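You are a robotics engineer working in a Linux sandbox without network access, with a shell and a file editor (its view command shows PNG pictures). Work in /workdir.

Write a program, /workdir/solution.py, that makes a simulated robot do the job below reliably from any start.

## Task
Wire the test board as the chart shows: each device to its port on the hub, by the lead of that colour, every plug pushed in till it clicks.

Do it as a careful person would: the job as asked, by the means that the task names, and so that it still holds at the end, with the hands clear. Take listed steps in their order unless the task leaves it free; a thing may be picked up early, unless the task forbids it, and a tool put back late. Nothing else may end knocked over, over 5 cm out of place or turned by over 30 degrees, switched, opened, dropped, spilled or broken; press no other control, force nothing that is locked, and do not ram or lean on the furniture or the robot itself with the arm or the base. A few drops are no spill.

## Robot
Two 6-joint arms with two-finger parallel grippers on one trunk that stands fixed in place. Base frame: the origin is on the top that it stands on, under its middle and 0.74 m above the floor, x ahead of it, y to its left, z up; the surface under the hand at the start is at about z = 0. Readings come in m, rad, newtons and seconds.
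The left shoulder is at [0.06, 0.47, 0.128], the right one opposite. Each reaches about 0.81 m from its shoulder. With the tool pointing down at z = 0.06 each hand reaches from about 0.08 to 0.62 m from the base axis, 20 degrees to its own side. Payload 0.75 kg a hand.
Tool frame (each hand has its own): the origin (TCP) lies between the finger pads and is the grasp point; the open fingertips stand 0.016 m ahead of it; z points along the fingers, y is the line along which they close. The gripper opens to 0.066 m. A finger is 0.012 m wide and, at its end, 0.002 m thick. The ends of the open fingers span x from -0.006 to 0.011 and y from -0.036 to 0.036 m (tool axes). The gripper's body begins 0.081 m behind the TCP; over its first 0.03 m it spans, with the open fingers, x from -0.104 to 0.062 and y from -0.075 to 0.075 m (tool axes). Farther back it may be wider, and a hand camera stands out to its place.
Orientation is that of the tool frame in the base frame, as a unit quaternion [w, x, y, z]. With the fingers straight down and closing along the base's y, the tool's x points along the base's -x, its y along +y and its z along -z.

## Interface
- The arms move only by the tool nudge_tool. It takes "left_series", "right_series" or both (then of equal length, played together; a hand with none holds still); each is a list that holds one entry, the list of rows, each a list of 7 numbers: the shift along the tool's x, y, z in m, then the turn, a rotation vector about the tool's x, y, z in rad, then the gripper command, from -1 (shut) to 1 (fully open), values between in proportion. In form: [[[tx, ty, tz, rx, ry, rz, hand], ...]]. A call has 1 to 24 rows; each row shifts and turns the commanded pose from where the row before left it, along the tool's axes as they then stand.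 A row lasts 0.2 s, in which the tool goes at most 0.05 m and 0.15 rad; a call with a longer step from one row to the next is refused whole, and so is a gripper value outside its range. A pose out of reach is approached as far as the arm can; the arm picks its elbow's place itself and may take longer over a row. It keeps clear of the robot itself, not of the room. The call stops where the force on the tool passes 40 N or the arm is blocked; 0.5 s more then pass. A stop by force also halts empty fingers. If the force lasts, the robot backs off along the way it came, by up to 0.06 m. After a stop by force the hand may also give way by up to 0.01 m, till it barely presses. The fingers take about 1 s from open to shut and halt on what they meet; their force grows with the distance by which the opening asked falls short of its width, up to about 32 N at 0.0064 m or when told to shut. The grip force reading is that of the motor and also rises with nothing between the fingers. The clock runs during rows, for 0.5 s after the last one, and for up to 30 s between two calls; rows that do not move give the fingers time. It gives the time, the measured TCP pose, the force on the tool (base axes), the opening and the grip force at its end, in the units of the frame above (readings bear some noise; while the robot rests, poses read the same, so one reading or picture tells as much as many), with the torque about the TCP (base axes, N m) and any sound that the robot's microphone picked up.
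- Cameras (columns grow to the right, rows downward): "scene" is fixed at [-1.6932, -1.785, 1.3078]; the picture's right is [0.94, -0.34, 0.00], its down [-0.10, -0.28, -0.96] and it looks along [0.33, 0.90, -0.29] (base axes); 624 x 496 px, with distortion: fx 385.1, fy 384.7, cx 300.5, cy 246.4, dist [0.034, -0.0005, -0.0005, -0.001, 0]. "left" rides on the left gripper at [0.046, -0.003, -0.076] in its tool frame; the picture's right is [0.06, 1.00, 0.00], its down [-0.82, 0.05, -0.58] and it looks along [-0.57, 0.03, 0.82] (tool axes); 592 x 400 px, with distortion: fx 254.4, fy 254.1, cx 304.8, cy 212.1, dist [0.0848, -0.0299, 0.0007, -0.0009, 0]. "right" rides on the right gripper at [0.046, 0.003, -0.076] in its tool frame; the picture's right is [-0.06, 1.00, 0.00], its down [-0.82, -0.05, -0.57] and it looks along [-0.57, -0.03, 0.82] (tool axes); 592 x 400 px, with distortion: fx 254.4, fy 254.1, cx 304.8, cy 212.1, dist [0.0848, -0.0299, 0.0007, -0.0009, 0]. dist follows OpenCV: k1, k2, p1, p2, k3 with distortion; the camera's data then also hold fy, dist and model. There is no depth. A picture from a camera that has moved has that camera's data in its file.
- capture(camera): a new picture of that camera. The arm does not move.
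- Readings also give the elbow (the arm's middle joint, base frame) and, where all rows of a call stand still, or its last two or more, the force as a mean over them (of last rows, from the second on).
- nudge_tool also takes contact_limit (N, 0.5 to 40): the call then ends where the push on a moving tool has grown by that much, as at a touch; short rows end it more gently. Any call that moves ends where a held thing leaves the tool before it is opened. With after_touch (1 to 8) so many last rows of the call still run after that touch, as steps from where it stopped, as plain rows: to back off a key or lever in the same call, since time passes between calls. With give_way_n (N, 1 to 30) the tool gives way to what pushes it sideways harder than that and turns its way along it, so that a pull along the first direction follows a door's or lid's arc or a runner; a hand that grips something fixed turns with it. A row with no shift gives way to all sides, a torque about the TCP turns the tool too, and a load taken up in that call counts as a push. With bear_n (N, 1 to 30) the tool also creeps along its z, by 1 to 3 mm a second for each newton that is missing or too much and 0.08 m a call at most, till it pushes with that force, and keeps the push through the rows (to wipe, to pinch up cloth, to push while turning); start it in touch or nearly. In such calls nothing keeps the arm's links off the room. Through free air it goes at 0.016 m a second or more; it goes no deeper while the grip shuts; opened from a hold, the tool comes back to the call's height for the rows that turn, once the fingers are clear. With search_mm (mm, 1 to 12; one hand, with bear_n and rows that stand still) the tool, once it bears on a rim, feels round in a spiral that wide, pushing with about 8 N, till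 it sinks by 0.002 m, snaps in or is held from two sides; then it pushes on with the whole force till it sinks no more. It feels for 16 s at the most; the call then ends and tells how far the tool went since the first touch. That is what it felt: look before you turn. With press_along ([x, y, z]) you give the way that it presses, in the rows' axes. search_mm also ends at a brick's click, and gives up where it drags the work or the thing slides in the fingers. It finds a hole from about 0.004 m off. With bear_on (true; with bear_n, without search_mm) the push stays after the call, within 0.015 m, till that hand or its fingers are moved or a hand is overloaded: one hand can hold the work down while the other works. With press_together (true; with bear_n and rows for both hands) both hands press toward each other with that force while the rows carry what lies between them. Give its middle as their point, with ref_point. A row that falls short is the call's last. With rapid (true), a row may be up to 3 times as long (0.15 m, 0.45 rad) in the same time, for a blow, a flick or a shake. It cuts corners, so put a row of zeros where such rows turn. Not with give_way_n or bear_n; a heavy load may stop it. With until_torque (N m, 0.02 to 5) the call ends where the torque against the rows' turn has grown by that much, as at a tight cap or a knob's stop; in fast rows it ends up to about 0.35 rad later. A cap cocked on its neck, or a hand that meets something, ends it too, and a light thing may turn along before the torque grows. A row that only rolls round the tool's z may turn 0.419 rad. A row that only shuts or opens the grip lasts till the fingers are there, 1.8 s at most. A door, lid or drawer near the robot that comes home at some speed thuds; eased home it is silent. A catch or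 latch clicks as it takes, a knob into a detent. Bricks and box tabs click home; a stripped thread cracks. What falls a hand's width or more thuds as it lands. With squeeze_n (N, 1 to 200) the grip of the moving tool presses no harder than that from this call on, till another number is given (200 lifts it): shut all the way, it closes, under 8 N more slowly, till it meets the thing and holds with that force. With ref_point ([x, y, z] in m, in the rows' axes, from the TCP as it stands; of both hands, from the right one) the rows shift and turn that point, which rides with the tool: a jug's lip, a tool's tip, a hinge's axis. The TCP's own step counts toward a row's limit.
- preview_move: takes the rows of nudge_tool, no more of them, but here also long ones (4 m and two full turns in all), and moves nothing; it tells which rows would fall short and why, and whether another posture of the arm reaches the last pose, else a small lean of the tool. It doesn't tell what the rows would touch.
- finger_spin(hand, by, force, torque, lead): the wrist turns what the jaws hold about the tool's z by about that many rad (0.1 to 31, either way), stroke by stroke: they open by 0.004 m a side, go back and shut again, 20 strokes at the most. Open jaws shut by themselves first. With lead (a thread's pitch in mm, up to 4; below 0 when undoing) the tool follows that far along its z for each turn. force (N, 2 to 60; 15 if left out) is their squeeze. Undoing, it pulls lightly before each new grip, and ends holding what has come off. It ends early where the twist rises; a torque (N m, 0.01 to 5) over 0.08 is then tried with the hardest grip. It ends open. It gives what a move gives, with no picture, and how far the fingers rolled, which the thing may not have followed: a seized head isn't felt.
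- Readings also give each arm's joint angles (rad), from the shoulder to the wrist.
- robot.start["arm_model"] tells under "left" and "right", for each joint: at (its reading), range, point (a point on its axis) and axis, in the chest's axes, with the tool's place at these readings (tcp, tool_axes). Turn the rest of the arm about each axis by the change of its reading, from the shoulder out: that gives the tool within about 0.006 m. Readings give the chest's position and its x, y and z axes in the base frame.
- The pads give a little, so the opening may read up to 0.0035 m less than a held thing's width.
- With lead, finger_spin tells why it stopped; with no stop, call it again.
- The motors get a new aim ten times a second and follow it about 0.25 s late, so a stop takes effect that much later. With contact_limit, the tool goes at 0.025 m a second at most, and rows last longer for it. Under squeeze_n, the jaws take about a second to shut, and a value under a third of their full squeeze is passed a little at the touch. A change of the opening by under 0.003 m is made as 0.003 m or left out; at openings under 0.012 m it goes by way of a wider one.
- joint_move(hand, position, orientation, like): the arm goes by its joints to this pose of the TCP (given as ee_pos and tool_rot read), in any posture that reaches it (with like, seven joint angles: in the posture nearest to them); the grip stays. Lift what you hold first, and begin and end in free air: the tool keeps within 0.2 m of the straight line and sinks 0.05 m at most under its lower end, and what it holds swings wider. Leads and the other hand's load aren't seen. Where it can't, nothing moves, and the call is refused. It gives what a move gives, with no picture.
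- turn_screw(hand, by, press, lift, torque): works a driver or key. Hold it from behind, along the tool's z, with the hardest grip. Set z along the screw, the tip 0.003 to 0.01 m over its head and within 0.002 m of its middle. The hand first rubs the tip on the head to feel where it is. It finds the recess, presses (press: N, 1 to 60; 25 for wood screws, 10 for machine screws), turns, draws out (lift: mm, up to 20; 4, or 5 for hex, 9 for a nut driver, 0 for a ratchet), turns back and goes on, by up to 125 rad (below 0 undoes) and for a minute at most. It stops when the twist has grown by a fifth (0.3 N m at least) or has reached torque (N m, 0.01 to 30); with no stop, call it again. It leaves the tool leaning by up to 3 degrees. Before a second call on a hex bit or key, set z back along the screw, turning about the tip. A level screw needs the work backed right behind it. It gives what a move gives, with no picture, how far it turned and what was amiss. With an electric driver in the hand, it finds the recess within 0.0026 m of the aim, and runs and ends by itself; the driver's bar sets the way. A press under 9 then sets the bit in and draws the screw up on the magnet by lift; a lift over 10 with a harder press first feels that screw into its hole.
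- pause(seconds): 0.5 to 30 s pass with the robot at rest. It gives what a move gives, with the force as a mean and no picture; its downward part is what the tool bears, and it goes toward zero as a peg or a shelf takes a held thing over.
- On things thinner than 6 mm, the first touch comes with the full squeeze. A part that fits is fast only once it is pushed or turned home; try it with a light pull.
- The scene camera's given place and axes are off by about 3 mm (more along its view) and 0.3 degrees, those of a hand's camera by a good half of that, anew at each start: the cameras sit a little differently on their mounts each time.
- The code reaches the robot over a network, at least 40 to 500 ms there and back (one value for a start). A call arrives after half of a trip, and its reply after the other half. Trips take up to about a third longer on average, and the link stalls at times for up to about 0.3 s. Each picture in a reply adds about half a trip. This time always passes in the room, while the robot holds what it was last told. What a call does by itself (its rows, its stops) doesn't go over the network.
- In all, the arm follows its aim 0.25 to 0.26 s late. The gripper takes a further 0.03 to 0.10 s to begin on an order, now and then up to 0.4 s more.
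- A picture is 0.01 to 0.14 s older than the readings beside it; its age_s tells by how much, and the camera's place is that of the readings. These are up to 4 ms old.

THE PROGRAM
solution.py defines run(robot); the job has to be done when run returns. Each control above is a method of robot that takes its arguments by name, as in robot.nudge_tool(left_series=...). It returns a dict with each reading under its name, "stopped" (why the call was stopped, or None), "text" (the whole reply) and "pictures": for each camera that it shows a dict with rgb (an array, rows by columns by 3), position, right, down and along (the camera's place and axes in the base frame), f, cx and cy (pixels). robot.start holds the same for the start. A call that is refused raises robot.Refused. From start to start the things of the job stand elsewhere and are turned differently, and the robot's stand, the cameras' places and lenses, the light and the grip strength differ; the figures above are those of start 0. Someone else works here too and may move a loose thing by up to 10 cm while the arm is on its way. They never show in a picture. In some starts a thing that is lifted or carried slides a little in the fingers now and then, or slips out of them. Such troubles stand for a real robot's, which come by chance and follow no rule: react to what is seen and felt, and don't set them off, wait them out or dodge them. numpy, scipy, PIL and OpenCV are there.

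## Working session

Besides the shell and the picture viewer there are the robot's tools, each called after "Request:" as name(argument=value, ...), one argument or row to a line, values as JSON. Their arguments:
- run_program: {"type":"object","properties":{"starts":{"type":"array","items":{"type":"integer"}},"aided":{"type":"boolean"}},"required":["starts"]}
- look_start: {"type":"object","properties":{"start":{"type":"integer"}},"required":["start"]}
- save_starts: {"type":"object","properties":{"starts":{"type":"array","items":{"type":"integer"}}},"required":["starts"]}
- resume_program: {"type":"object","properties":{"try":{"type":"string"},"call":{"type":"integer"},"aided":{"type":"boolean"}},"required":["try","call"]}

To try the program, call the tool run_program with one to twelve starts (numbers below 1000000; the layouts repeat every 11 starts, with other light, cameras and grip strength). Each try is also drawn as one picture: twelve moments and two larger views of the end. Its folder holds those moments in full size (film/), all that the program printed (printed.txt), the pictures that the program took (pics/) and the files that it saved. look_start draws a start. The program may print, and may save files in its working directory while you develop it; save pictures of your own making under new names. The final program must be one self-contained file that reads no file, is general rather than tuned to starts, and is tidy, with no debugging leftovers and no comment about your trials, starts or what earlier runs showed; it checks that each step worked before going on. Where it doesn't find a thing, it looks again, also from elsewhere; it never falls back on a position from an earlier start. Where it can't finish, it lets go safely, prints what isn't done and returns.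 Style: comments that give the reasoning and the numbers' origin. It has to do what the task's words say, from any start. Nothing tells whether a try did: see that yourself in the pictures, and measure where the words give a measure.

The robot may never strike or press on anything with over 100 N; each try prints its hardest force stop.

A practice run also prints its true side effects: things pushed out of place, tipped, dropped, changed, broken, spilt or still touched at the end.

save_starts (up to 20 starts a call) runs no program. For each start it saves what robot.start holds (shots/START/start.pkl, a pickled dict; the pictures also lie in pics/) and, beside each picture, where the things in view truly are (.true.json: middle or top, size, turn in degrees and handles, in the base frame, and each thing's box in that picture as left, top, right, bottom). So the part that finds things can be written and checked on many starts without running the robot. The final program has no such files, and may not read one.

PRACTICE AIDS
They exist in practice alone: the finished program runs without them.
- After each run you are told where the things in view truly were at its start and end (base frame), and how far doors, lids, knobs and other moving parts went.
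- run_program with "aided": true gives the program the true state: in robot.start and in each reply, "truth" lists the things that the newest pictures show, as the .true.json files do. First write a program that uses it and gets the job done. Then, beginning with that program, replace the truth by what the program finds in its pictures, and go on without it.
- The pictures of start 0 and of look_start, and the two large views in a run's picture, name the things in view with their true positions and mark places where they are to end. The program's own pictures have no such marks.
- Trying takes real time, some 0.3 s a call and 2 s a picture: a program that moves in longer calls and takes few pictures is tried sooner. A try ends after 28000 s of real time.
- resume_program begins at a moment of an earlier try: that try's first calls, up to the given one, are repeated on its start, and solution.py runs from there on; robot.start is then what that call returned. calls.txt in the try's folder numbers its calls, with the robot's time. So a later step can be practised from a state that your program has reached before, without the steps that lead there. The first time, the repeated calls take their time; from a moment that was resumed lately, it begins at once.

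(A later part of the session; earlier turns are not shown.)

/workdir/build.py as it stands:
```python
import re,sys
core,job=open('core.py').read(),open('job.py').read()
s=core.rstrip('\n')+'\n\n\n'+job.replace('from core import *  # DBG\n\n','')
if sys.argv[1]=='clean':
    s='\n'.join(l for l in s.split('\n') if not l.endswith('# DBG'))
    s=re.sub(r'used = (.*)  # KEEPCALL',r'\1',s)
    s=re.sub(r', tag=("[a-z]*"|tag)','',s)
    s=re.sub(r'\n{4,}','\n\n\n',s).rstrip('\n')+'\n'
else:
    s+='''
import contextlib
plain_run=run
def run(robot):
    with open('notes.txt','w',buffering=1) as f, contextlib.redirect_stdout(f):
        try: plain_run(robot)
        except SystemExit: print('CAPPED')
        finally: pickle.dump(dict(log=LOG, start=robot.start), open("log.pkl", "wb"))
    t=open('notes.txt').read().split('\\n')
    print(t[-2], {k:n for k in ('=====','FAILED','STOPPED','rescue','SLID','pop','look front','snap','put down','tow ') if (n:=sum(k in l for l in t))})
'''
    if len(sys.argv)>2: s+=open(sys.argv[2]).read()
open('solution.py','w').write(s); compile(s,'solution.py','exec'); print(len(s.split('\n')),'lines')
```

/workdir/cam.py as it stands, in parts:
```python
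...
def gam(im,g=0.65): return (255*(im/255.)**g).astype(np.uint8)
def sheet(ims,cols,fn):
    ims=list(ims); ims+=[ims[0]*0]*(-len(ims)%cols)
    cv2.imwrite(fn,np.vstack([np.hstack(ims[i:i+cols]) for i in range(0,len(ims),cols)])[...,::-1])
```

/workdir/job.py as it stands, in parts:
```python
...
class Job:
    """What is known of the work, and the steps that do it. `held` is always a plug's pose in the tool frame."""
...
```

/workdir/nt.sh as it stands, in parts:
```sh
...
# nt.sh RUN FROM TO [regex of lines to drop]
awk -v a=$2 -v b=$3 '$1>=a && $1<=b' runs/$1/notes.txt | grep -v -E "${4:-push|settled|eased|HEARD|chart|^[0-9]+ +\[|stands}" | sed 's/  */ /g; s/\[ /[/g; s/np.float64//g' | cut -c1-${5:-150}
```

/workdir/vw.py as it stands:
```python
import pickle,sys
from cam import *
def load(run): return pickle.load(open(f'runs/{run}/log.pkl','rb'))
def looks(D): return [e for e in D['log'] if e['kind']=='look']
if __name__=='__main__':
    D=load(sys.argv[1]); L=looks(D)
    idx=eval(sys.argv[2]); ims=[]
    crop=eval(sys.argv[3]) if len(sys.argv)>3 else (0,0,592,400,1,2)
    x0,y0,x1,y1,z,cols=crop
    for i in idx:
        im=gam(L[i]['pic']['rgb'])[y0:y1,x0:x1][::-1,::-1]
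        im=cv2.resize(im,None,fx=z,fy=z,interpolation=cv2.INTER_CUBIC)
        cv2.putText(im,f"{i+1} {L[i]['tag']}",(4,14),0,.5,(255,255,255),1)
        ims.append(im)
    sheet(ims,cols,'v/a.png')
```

Request:
run_program(
  starts=[36,44,45,46,47,48,49,50,51,52,53,54],
  aided=true,
)

```text
start 36: the program ran to its end; ended at 849 s after 430 calls; force stops 0; side effects: none; picture: runs/026_start36/film.png
truly, at the start (base frame, m): red lead middle [0.042, 0.211, 0.003]; yellow lead middle [0.13, 0.079, 0.003]; blue lead middle [0.121, -0.021, 0.003]; blue plug middle [0.215, 0.02, 0.007], turned -83.0 degrees; blue plug middle [0.223, -0.041, 0.007], turned -83.0 degrees; purple lead middle [0.125, -0.117, 0.003]; purple plug middle [0.228, -0.123, 0.007], turned -111.0 degrees; white plug middle [0.228, -0.344, 0.007], turned -93.0 degrees; orange lead middle [-0.026, -0.318, 0.003]; orange plug middle [0.072, -0.29, 0.007], turned -92.0 degrees; wiring chart middle [0.522, -0.162, 0.133], turned -89.0 degrees
truly, at the end (base frame, m): red lead middle [0.201, 0.125, 0.027]; red plug middle [0.281, 0.23, 0.04], turned -90.0 degrees; yellow lead middle [0.199, 0.052, 0.024]; yellow plug middle [0.283, 0.152, 0.04], turned -90.0 degrees; yellow plug middle [0.283, -0.049, 0.041], turned -90.0 degrees; blue lead middle [0.222, -0.003, 0.039]; blue plug middle [0.282, 0.081, 0.04], turned -87.0 degrees; purple lead middle [0.193, -0.199, 0.023]; purple plug middle [0.283, -0.117, 0.04], turned -90.0 degrees; purple plug middle [0.283, -0.282, 0.04], turned -91.0 degrees; white lead middle [0.195, -0.268, 0.021]; white plug middle [0.281, -0.185, 0.04], turned -90.0 degrees; white plug middle [0.281, -0.352, 0.04], turned -90.0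 degrees; orange lead middle [0.199, -0.321, 0.028]; orange plug middle [0.281, -0.219, 0.04], turned -89.0 degrees; orange plug middle [0.281, -0.424, 0.04], turned -90.0 degrees
All leads are plugged in as the chart shows. {'=====': 13, 'rescue': 1, 'look front': 12, 'snap': 12, 'put down': 1, 'tow ': 1}

start 44: the program ran to its end; ended at 818 s after 382 calls; force stops 0; side effects: none; picture: runs/026_start44/film.png
truly, at the start (base frame, m): red lead middle [0.204, 0.33, 0.003]; red plug middle [0.302, 0.359, 0.007], turned -91.0 degrees; red plug middle [0.3, 0.297, 0.007], turned -91.0 degrees; yellow plug middle [0.194, 0.136, 0.007], turned -77.0 degrees; blue lead middle [0.206, 0.113, 0.003]; blue plug middle [0.3, 0.17, 0.007], turned -97.0 degrees; blue plug middle [0.292, 0.108, 0.007], turned -97.0 degrees; purple lead middle [0.117, -0.026, 0.003]; purple plug middle [0.219, -0.042, 0.007], turned -116.0 degrees; purple plug middle [0.192, -0.098, 0.007], turned -116.0 degrees; white lead middle [0.205, -0.144, 0.003]; white plug middle [0.284, -0.072, 0.007], turned -77.0 degrees; white plug middle [0.298, -0.132, 0.007], turned -77.0 degrees; orange plug middle [0.261, -0.329, 0.007], turned -111.0 degrees; orange plug middle [0.239, -0.387, 0.007], turned -111.0 degrees; wiring chart middle [0.577, -0.059, 0.133], turned -88.0 degrees
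truly, at the end (base frame, m): red lead middle [0.25, 0.224, 0.026]; red plug middle [0.331, 0.33, 0.04], turned -90.0 degrees; yellow lead middle [0.249, 0.152, 0.025]; yellow plug middle [0.333, 0.252, 0.04], turned -89.0 degrees; blue lead middle [0.247, 0.106, 0.021]; blue plug middle [0.333, 0.182, 0.04], turned -90.0 degrees; purple lead middle [0.243, -0.1, 0.022]; purple plug middle [0.333, -0.018, 0.04], turned -88.0 degrees; purple plug middle [0.333, -0.182, 0.04], turned -90.0 degrees; white lead middle [0.246, -0.179, 0.021]; white plug middle [0.331, -0.085, 0.04], turned -90.0 degrees; white plug middle [0.331, -0.252, 0.04], turned -90.0 degrees; orange lead middle [0.253, -0.226, 0.022]; orange plug middle [0.331, -0.119, 0.04], turned -89.0 degrees; orange plug middle [0.33, -0.324, 0.041], turned -90.0 degrees
All leads are plugged in as the chart shows. {'=====': 14, 'STOPPED': 5, 'SLID': 1, 'look front': 13, 'snap': 12, 'put down': 2}

start 45: the program ran to its end; ended at 1127 s after 632 calls; force stops 0; side effects: none; picture: runs/026_start45/film.png
truly, at the start (base frame, m): red lead middle [0.053, 0.274, 0.003]; red plug middle [0.128, 0.342, 0.007], turned -66.0 degrees; red plug middle [0.154, 0.285, 0.007], turned -66.0 degrees; yellow lead middle [0.032, 0.159, 0.003]; yellow plug middle [0.127, 0.2, 0.007], turned -84.0 degrees; yellow plug middle [0.133, 0.139, 0.007], turned -84.0 degrees; blue lead middle [0.106, 0.116, 0.003]; blue plug middle [0.204, 0.149, 0.007], turned -119.0 degrees; blue plug middle [0.174, 0.094, 0.007], turned -119.0 degrees; purple lead middle [0.123, -0.039, 0.003]; purple plug middle [0.223, -0.017, 0.007], turned -95.0 degrees; purple plug middle [0.218, -0.079, 0.007], turned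 -95.0 degrees; white lead middle [0.052, -0.21, 0.003]; white plug middle [0.15, -0.184, 0.007], turned -93.0 degrees; white plug middle [0.147, -0.246, 0.007], turned -93.0 degrees; orange lead middle [0.176, -0.256, 0.003]
truly, at the end (base frame, m): red lead middle [0.2, 0.224, 0.027]; red plug middle [0.281, 0.33, 0.041], turned -89.0 degrees; red plug middle [0.281, 0.119, 0.04], turned -90.0 degrees; yellow lead middle [0.199, 0.152, 0.024]; yellow plug middle [0.283, 0.252, 0.04], turned -89.0 degrees; yellow plug middle [0.283, 0.051, 0.04], turned -90.0 degrees; blue lead middle [0.209, 0.099, 0.022]; blue plug middle [0.283, 0.182, 0.04], turned -90.0 degrees; blue plug middle [0.283, 0.085, 0.04], turned -90.0 degrees; purple lead middle [0.193, -0.099, 0.022]; purple plug middle [0.283, -0.017, 0.04], turned -90.0 degrees; purple plug middle [0.283, -0.182, 0.04], turned -90.0 degrees; white lead middle [0.194, -0.169, 0.02]; white plug middle [0.281, -0.085, 0.04], turned -90.0 degrees; white plug middle [0.281, -0.252, 0.04], turned -90.0 degrees; orange lead middle [0.207, -0.233, 0.022]
All leads are plugged in as the chart shows. {'=====': 13, 'look front': 12, 'snap': 12, 'put down': 1, 'tow ': 1}

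start 46: the program ran to its end; ended at 865 s after 394 calls; force stops 0; side effects: none; picture: runs/026_start46/film.png
truly, at the start (base frame, m): red lead middle [0.173, 0.322, 0.004]; red plug middle [0.258, 0.374, 0.007], turned -77.0 degrees; red plug middle [0.277, 0.314, 0.007], turned -81.0 degrees; yellow lead middle [0.166, 0.284, 0.004]; yellow plug middle [0.267, 0.255, 0.007], turned -119.0 degrees; yellow plug middle [0.231, 0.208, 0.007], turned -122.0 degrees; blue lead middle [0.242, 0.178, 0.003]; blue plug middle [0.344, 0.213, 0.007], turned -116.0 degrees; blue plug middle [0.317, 0.157, 0.007], turned -116.0 degrees; purple lead middle [0.205, -0.047, 0.003]; purple plug middle [0.3, -0.007, 0.007], turned -85.0 degrees; purple plug middle [0.305, -0.069, 0.007], turned -85.0 degrees; white lead middle [0.174, -0.128, 0.003]; white plug middle [0.273, -0.105, 0.007], turned -94.0 degrees; white plug middle [0.268, -0.167, 0.007], turned -94.0 degrees; orange lead middle [0.185, -0.228, 0.003]
truly, at the end (base frame, m): red lead middle [0.301, 0.275, 0.028]; red plug middle [0.381, 0.38, 0.04], turned -90.0 degrees; yellow lead middle [0.299, 0.202, 0.025]; yellow plug middle [0.383, 0.302, 0.04], turned -90.0 degrees; blue plug middle [0.383, 0.232, 0.04], turned -90.0 degrees; purple lead middle [0.293, -0.046, 0.02]; purple plug middle [0.383, 0.033, 0.04], turned -90.0 degrees; white lead middle [0.294, -0.121, 0.022]; white plug middle [0.381, -0.035, 0.04], turned -90.0 degrees; orange lead middle [0.299, -0.171, 0.025]; orange plug middle [0.381, -0.274, 0.04], turned -90.0 degrees
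All leads are plugged in as the chart shows. {'=====': 15, 'rescue': 1, 'SLID': 1, 'look front': 15, 'snap': 12, 'put down': 3}

start 47: the program ran to its end; ended at 926 s after 431 calls; force stops 0; side effects: none; picture: runs/026_start47/film.png
truly, at the start (base frame, m): red lead middle [0.042, 0.211, 0.003]; red plug middle [0.137, 0.247, 0.007], turned -87.0 degrees; red plug middle [0.14, 0.185, 0.007], turned -87.0 degrees; yellow lead middle [0.13, 0.079, 0.003]; yellow plug middle [0.22, 0.131, 0.007], turned -77.0 degrees; yellow plug middle [0.233, 0.07, 0.007], turned -77.0 degrees; blue lead middle [0.121, -0.022, 0.003]; blue plug middle [0.215, 0.02, 0.007], turned -83.0 degrees; blue plug middle [0.223, -0.041, 0.007], turned -83.0 degrees; purple lead middle [0.125, -0.117, 0.003]; purple plug middle [0.228, -0.123, 0.007], turned -111.0 degrees; purple plug middle [0.206, -0.181, 0.007], turned -111.0 degrees; white lead middle [0.137, -0.307, 0.003]; white plug middle [0.231, -0.282, 0.007], turned -93.0 degrees; white plug middle [0.228, -0.344, 0.007], turned -93.0 degrees; orange lead middle [-0.026, -0.318, 0.003]
truly, at the end (base frame, m): red lead middle [0.201, 0.125, 0.026]; red plug middle [0.281, 0.23, 0.04], turned -90.0 degrees; red plug middle [0.281, 0.019, 0.04], turned -90.0 degrees; yellow lead middle [0.199, 0.052, 0.023]; yellow plug middle [0.283, 0.152, 0.04], turned -90.0 degrees; yellow plug middle [0.283, -0.049, 0.04], turned -90.0 degrees; blue lead middle [0.222, -0.002, 0.04]; blue plug middle [0.282, 0.081, 0.04], turned -87.0 degrees; blue plug middle [0.283, -0.015, 0.04], turned -90.0 degrees; purple lead middle [0.193, -0.199, 0.023]; purple plug middle [0.283, -0.117, 0.04], turned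 -90.0 degrees; purple plug middle [0.283, -0.282, 0.04], turned -90.0 degrees; white lead middle [0.195, -0.267, 0.021]; white plug middle [0.281, -0.185, 0.04], turned -90.0 degrees; white plug middle [0.281, -0.352, 0.04], turned -91.0 degrees; orange lead middle [0.198, -0.322, 0.028]
All leads are plugged in as the chart shows. {'=====': 15, 'STOPPED': 1, 'SLID': 1, 'look front': 14, 'snap': 12, 'put down': 3, 'tow ': 1}

start 48: the program ran to its end; ended at 942 s after 417 calls; force stops 0; side effects: none; picture: runs/026_start48/film.png
truly, at the start (base frame, m): red lead middle [0.355, 0.307, 0.003]; red plug middle [0.456, 0.321, 0.007], turned -100.0 degrees; red plug middle [0.445, 0.26, 0.007], turned -100.0 degrees; yellow lead middle [0.255, 0.152, 0.003]; yellow plug middle [0.356, 0.175, 0.007], turned -95.0 degrees; yellow plug middle [0.351, 0.113, 0.007], turned -95.0 degrees; blue lead middle [0.249, -0.014, 0.004]; blue plug middle [0.348, 0.014, 0.007], turned -92.0 degrees; blue plug middle [0.347, -0.048, 0.007], turned -92.0 degrees; purple lead middle [0.35, -0.038, 0.003]; purple plug middle [0.448, -0.005, 0.007], turned -89.0 degrees; purple plug middle [0.449, -0.067, 0.007], turned -89.0 degrees; white lead middle [0.263, -0.172, 0.003]; white plug middle [0.361, -0.198, 0.007], turned -123.0 degrees; white plug middle [0.328, -0.25, 0.007], turned -123.0 degrees; orange lead middle [0.281, -0.373, 0.003]
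truly, at the end (base frame, m): red lead middle [0.4, 0.175, 0.027]; red plug middle [0.481, 0.28, 0.04], turned -90.0 degrees; red plug middle [0.481, 0.069, 0.04], turned -90.0 degrees; yellow lead middle [0.399, 0.102, 0.024]; yellow plug middle [0.483, 0.202, 0.04], turned -90.0 degrees; yellow plug middle [0.483, 0.001, 0.04], turned -90.0 degrees; blue lead middle [0.387, 0.083, 0.02]; blue plug middle [0.482, 0.132, 0.04], turned -90.0 degrees; blue plug middle [0.483, 0.035, 0.04], turned -90.0 degrees; purple lead middle [0.393, -0.15, 0.024]; purple plug middle [0.483, -0.067, 0.04], turned -90.0 degrees; purple plug middle [0.483, -0.232, 0.04], turned -90.0 degrees; white lead middle [0.394, -0.218, 0.021]; white plug middle [0.481, -0.135, 0.04], turned -90.0 degrees; white plug middle [0.481, -0.302, 0.04], turned -90.0 degrees; orange lead middle [0.399, -0.271, 0.024]
All leads are plugged in as the chart shows. {'=====': 16, 'FAILED': 1, 'rescue': 1, 'SLID': 2, 'look front': 14, 'snap': 12, 'put down': 3}

start 49: the program ran to its end; ended at 728 s after 336 calls; force stops 0; side effects: none; picture: runs/026_start49/film.png
truly, at the start (base frame, m): red lead middle [0.137, 0.321, 0.003]; red plug middle [0.221, 0.378, 0.007], turned -74.0 degrees; red plug middle [0.238, 0.318, 0.007], turned -74.0 degrees; yellow lead middle [0.158, 0.205, 0.003]; yellow plug middle [0.25, 0.251, 0.007], turned -81.0 degrees; yellow plug middle [0.26, 0.19, 0.007], turned -81.0 degrees; blue lead middle [0.155, 0.083, 0.003]; blue plug middle [0.25, 0.121, 0.007], turned -85.0 degrees; blue plug middle [0.255, 0.059, 0.007], turned -85.0 degrees; purple lead middle [0.12, -0.039, 0.003]; purple plug middle [0.219, -0.011, 0.007], turned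 -92.0 degrees; purple plug middle [0.218, -0.073, 0.007], turned -92.0 degrees; white lead middle [0.155, -0.172, 0.003]; white plug middle [0.245, -0.123, 0.007], turned -79.0 degrees; white plug middle [0.256, -0.184, 0.007], turned -79.0 degrees; orange lead middle [0.137, -0.288, 0.003]
truly, at the end (base frame, m): red lead middle [0.251, 0.275, 0.024]; red plug middle [0.331, 0.38, 0.04], turned -90.0 degrees; red plug middle [0.331, 0.169, 0.04], turned -91.0 degrees; yellow lead middle [0.25, 0.202, 0.021]; yellow plug middle [0.333, 0.302, 0.04], turned -90.0 degrees; yellow plug middle [0.333, 0.101, 0.04], turned -90.0 degrees; blue lead middle [0.237, 0.185, 0.022]; blue plug middle [0.333, 0.232, 0.04], turned -91.0 degrees; blue plug middle [0.333, 0.135, 0.04], turned -90.0 degrees; purple lead middle [0.244, -0.049, 0.02]; purple plug middle [0.333, 0.033, 0.04], turned -90.0 degrees; purple plug middle [0.333, -0.132, 0.04], turned -90.0 degrees; white lead middle [0.244, -0.118, 0.022]; white plug middle [0.331, -0.035, 0.04], turned -90.0 degrees; white plug middle [0.331, -0.202, 0.04], turned -90.0 degrees; orange lead middle [0.249, -0.171, 0.026]
All leads are plugged in as the chart shows. {'=====': 12, 'look front': 13, 'snap': 12}

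start 50: the program ran to its end; ended at 716 s after 319 calls; force stops 0; side effects: none; picture: runs/026_start50/film.png
truly, at the start (base frame, m): red lead middle [0.341, 0.274, 0.003]; red plug middle [0.428, 0.326, 0.007], turned -77.0 degrees; yellow lead middle [0.338, 0.165, 0.003]; yellow plug middle [0.44, 0.179, 0.007], turned -100.0 degrees; yellow plug middle [0.43, 0.118, 0.007], turned -100.0 degrees; blue lead middle [0.333, -0.015, 0.003]; blue plug middle [0.411, 0.054, 0.007], turned -66.0 degrees; purple lead middle [0.268, -0.125, 0.003]; purple plug middle [0.367, -0.097, 0.007], turned -92.0 degrees; purple plug middle [0.365, -0.159, 0.007], turned -92.0 degrees; white lead middle [0.332, -0.198, 0.003]; white plug middle [0.437, -0.202, 0.007], turned -117.0 degrees; white plug middle [0.409, -0.258, 0.007], turned -117.0 degrees; orange lead middle [0.311, -0.382, 0.003]; orange plug middle [0.402, -0.336, 0.007], turned -81.0 degrees; orange plug middle [0.412, -0.397, 0.007], turned -81.0 degrees
truly, at the end (base frame, m): red lead middle [0.401, 0.175, 0.025]; red plug middle [0.481, 0.28, 0.04], turned -90.0 degrees; yellow lead middle [0.399, 0.102, 0.022]; yellow plug middle [0.483, 0.202, 0.04], turned -90.0 degrees; blue plug middle [0.482, 0.131, 0.04], turned -87.0 degrees; purple lead middle [0.393, -0.149, 0.023]; purple plug middle [0.483, -0.067, 0.04], turned -90.0 degrees; purple plug middle [0.483, -0.232, 0.04], turned -90.0 degrees; white lead middle [0.394, -0.224, 0.021]; white plug middle [0.481, -0.302, 0.04], turned -90.0 degrees; orange lead middle [0.399, -0.271, 0.027]; orange plug middle [0.481, -0.374, 0.04], turned -90.0 degrees
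All leads are plugged in as the chart shows. {'=====': 12, 'look front': 12, 'snap': 12}

start 51: the program ran to its end; ended at 723 s after 333 calls; force stops 0; side effects: none; picture: runs/026_start51/film.png
truly, at the start (base frame, m): red lead middle [0.114, 0.252, 0.003]; red plug middle [0.194, 0.315, 0.007], turned -70.0 degrees; red plug middle [0.215, 0.257, 0.007], turned -70.0 degrees; yellow lead middle [0.072, 0.154, 0.003]; yellow plug middle [0.164, 0.199, 0.007], turned -81.0 degrees; yellow plug middle [0.174, 0.138, 0.007], turned -81.0 degrees; blue lead middle [0.137, 0.054, 0.003]; blue plug middle [0.236, 0.083, 0.007], turned -91.0 degrees; blue plug middle [0.236, 0.021, 0.007], turned -91.0 degrees; purple lead middle [0.187, -0.055, 0.003]; purple plug middle [0.287, -0.029, 0.007], turned -93.0 degrees; purple plug middle [0.284, -0.091, 0.007], turned -93.0 degrees; white lead middle [0.081, -0.233, 0.003]; white plug middle [0.151, -0.159, 0.007], turned -62.0 degrees; white plug middle [0.181, -0.213, 0.007], turned -62.0 degrees; orange lead middle [0.127, -0.245, 0.004]
truly, at the end (base frame, m): red lead middle [0.251, 0.225, 0.024]; red plug middle [0.331, 0.33, 0.041], turned -90.0 degrees; red plug middle [0.331, 0.119, 0.04], turned -90.0 degrees; yellow lead middle [0.249, 0.152, 0.024]; yellow plug middle [0.333, 0.252, 0.04], turned -90.0 degrees; yellow plug middle [0.333, 0.051, 0.04], turned -90.0 degrees; blue lead middle [0.237, 0.134, 0.023]; blue plug middle [0.333, 0.182, 0.04], turned -90.0 degrees; blue plug middle [0.333, 0.085, 0.04], turned -90.0 degrees; purple lead middle [0.244, -0.099, 0.02]; purple plug middle [0.333, -0.017, 0.04], turned -90.0 degrees; purple plug middle [0.333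, -0.182, 0.04], turned -90.0 degrees; white lead middle [0.243, -0.169, 0.022]; white plug middle [0.331, -0.085, 0.04], turned -90.0 degrees; white plug middle [0.331, -0.252, 0.04], turned -90.0 degrees; orange lead middle [0.249, -0.222, 0.027]
All leads are plugged in as the chart shows. {'=====': 12, 'look front': 12, 'snap': 12}

start 52: the program ran to its end; ended at 697 s after 340 calls; force stops 0; side effects: none; picture: runs/026_start52/film.png
truly, at the start (base frame, m): red lead middle [0.253, 0.33, 0.003]; red plug middle [0.353, 0.346, 0.007], turned -99.0 degrees; red plug middle [0.344, 0.284, 0.007], turned -99.0 degrees; yellow lead middle [0.145, 0.202, 0.003]; yellow plug middle [0.248, 0.199, 0.007], turned -109.0 degrees; yellow plug middle [0.227, 0.14, 0.007], turned -109.0 degrees; blue lead middle [0.195, 0.042, 0.003]; blue plug middle [0.295, 0.068, 0.007], turned -93.0 degrees; blue plug middle [0.292, 0.006, 0.007], turned -92.0 degrees; purple lead middle [0.228, -0.052, 0.003]; purple plug middle [0.331, -0.041, 0.007], turned -102.0 degrees; purple plug middle [0.318, -0.102, 0.007], turned -102.0 degrees; white lead middle [0.142, -0.172, 0.003]; orange lead middle [0.23, -0.228, 0.003]; orange plug middle [0.336, -0.212, 0.007], turned -121.0 degrees; orange plug middle [0.304, -0.265, 0.007], turned -121.0 degrees
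truly, at the end (base frame, m): red lead middle [0.301, 0.225, 0.024]; red plug middle [0.381, 0.33, 0.04], turned -90.0 degrees; yellow lead middle [0.3, 0.152, 0.021]; yellow plug middle [0.383, 0.252, 0.04], turned -90.0 degrees; blue lead middle [0.287, 0.135, 0.022]; blue plug middle [0.383, 0.182, 0.04], turned -90.0 degrees; purple lead middle [0.293, -0.098, 0.022]; purple plug middle [0.383, -0.182, 0.04], turned -90.0 degrees; white lead middle [0.294, -0.167, 0.022]; white plug middle [0.381, -0.085, 0.04], turned -90.0 degrees; orange lead middle [0.304, -0.23, 0.024]; orange plug middle [0.381, -0.119, 0.04], turned -90.0 degrees; orange plug middle [0.381, -0.324, 0.04], turned -90.0 degrees
All leads are plugged in as the chart shows. {'=====': 13, 'rescue': 1, 'look front': 12, 'snap': 12, 'put down': 1}

start 53: the program ran to its end; ended at 753 s after 323 calls; force stops 0; side effects: none; picture: runs/026_start53/film.png
truly, at the start (base frame, m): red lead middle [0.283, 0.356, 0.003]; red plug middle [0.376, 0.397, 0.007], turned -84.0 degrees; red plug middle [0.382, 0.335, 0.007], turned -84.0 degrees; yellow lead middle [0.226, 0.167, 0.003]; yellow plug middle [0.327, 0.19, 0.007], turned -95.0 degrees; yellow plug middle [0.321, 0.128, 0.007], turned -95.0 degrees; blue lead middle [0.297, 0.151, 0.004]; blue plug middle [0.401, 0.165, 0.007], turned -101.0 degrees; blue plug middle [0.389, 0.104, 0.007], turned -101.0 degrees; purple lead middle [0.234, -0.038, 0.003]; purple plug middle [0.337, -0.03, 0.007], turned -103.0 degrees; purple plug middle [0.324, -0.09, 0.007], turned -103.0 degrees; white lead middle [0.252, -0.212, 0.003]; white plug middle [0.339, -0.16, 0.007], turned -77.0 degrees; white plug middle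 [0.353, -0.22, 0.007], turned -77.0 degrees; orange lead middle [0.304, -0.396, 0.003]
truly, at the end (base frame, m): red lead middle [0.35, 0.224, 0.027]; red plug middle [0.431, 0.33, 0.04], turned -90.0 degrees; yellow lead middle [0.349, 0.152, 0.024]; yellow plug middle [0.433, 0.252, 0.04], turned -90.0 degrees; blue lead middle [0.338, 0.132, 0.02]; blue plug middle [0.433, 0.182, 0.04], turned -90.0 degrees; purple lead middle [0.344, -0.099, 0.021]; white lead middle [0.344, -0.169, 0.022]; white plug middle [0.431, -0.252, 0.04], turned -90.0 degrees; orange lead middle [0.35, -0.221, 0.025]; orange plug middle [0.431, -0.324, 0.04], turned -90.0 degrees
All leads are plugged in as the chart shows. {'=====': 14, 'FAILED': 1, 'SLID': 1, 'look front': 13, 'snap': 12, 'put down': 1}

start 54: the program ran to its end; ended at 794 s after 363 calls; force stops 0; side effects: none; picture: runs/026_start54/film.png
truly, at the start (base frame, m): red lead middle [0.205, 0.238, 0.003]; red plug middle [0.307, 0.247, 0.007], turned -103.0 degrees; red plug middle [0.293, 0.187, 0.007], turned -103.0 degrees; yellow lead middle [0.191, 0.107, 0.003]; yellow plug middle [0.293, 0.124, 0.007], turned -98.0 degrees; yellow plug middle [0.285, 0.063, 0.007], turned -97.0 degrees; blue lead middle [0.17, -0.009, 0.003]; blue plug middle [0.27, 0.018, 0.007], turned -92.0 degrees; blue plug middle [0.267, -0.044, 0.007], turned -92.0 degrees; purple lead middle [0.222, -0.128, 0.003]; purple plug middle [0.317, -0.089, 0.007], turned -86.0 degrees; purple plug middle [0.322, -0.151, 0.007], turned -86.0 degrees; white lead middle [0.259, -0.257, 0.003]; white plug middle [0.357, -0.23, 0.007], turned -93.0 degrees; white plug middle [0.354, -0.292, 0.007],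 turned -93.0 degrees; orange lead middle [0.266, -0.513, 0.003]
truly, at the end (base frame, m): red lead middle [0.3, 0.125, 0.028]; red plug middle [0.381, 0.23, 0.04], turned -89.0 degrees; red plug middle [0.381, 0.019, 0.04], turned -91.0 degrees; yellow lead middle [0.299, 0.052, 0.024]; yellow plug middle [0.383, 0.152, 0.04], turned -90.0 degrees; yellow plug middle [0.383, -0.049, 0.04], turned -90.0 degrees; blue lead middle [0.288, 0.034, 0.02]; blue plug middle [0.383, 0.082, 0.04], turned -90.0 degrees; blue plug middle [0.383, -0.015, 0.04], turned -90.0 degrees; purple lead middle [0.293, -0.2, 0.024]; purple plug middle [0.383, -0.117, 0.04], turned -90.0 degrees; purple plug middle [0.383, -0.282, 0.04], turned -90.0 degrees; white lead middle [0.294, -0.268, 0.021]; white plug middle [0.381, -0.185, 0.04], turned -90.0 degrees; white plug middle [0.381, -0.352, 0.04], turned -90.0 degrees; orange lead middle [0.299, -0.321, 0.025]
All leads are plugged in as the chart shows. {'=====': 13, 'rescue': 2, 'look front': 13, 'snap': 12, 'put down': 1}
```

```bash
cd /workdir && python - <<'E'
import pickle
from vw import *
ims=[]
for r in ('026_start47','026_start50'):
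    L=looks(load(r)); I=[e for e in L if e['tag']=='inspect']
    print(r,len(I),[ (e['hand'],round(e['pose'][1,3],2)) for e in I])
    for e in sorted(I,key=lambda e:abs(e['pose'][1,3]-0.15))[:2]:
        ims.append(gam(e['pic']['rgb'])[::-1,::-1].copy())
sheet(ims,2,'v/a.png')
E
grep -h "stands arm\|INSPECTED" runs/026_start{36,47,50,51}/notes.txt | sed 's/np.float64//g'; grep -h "STOPPED\|FAILED" runs/026_*/notes.txt | cut -c1-140
```

```text
026_start47 6 [('right', np.float64(-0.29)), ('right', np.float64(-0.15)), ('right', np.float64(-0.06)), ('right', np.float64(0.08)), ('left', np.float64(0.21)), ('left', np.float64(0.36))]
026_start50 6 [('right', np.float64(-0.3)), ('right', np.float64(-0.15)), ('right', np.float64(-0.06)), ('left', np.float64(0.08)), ('left', np.float64(0.22)), ('left', np.float64(0.36))]
65    stands arm [((0.4), (1.0)), ((0.4), (1.0)), ((2.5), (0.51))]
66 INSPECTED {} open set() unsure set()
70    stands arm [((0.2), (1.0)), ((0.3), (1.0)), ((2.9), (0.48))]
71 INSPECTED {} open set() unsure set()
58    stands arm [((0.3), (0.96)), ((0.3), (0.96)), ((4.1), (0.44))]
59 INSPECTED {} open set() unsure set()
58    stands arm [((-0.8), (0.93)), ((-0.8), (0.91)), ((2.2), (0.46))]
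59 INSPECTED {} open set() unsure set()
45 STOPPED stopped in row 6 (right hand): the arm was blocked; the commanded pose is now the measured one [-19.9 -19.   51.3]
45 STOPPED stopped in row 11 (right hand): the arm was blocked; the commanded pose is now the measured one [-19.8 -19.1  51.4]
45 STOPPED stopped in row 11 (right hand): the arm was blocked; the commanded pose is now the measured one [-19.3 -19.4  51.7]
45 STOPPED stopped in row 6 (right hand): the arm was blocked; the commanded pose is now the measured one [-15.4 -19.2  51.9]
61 STOPPED stopped in row 5 (right hand): the arm was blocked; the commanded pose is now the measured one [ -19.  -120.5   53.4]
34 STOPPED stopped in row 6 (left hand): the arm was blocked; the commanded pose is now the measured one [-15.8 119.1  51.6]
55 FAILED ('yellow',) the fingers did not get down beside the plug
39 FAILED ('purple',) the plug is no longer where it was
```

View /workdir/v/a.png

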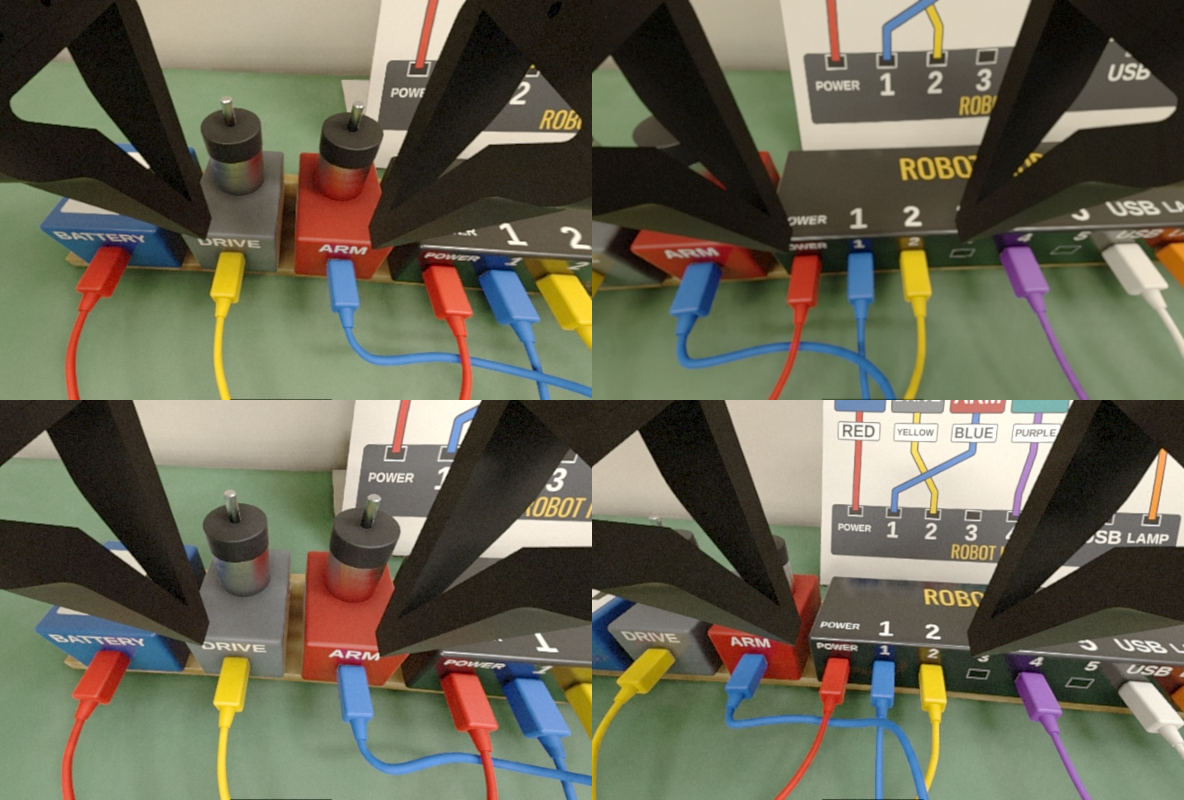

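```bash
cd /workdir && cat > /tmp/x_rand.py <<'E'
CAP = 25
_init = Job.__init__
def _new_init(self, robot):
    _init(self, robot)
    self.rng = np.random.default_rng(int(abs(robot.start["pictures"]["left"]["rgb"].sum())) % 100000)
Job.__init__ = _new_init
Job.next_colour = lambda self, colours: str(self.rng.choice(sorted(colours)))
E
python build.py debug /tmp/x_rand.py
```

```text
1732 lines
```

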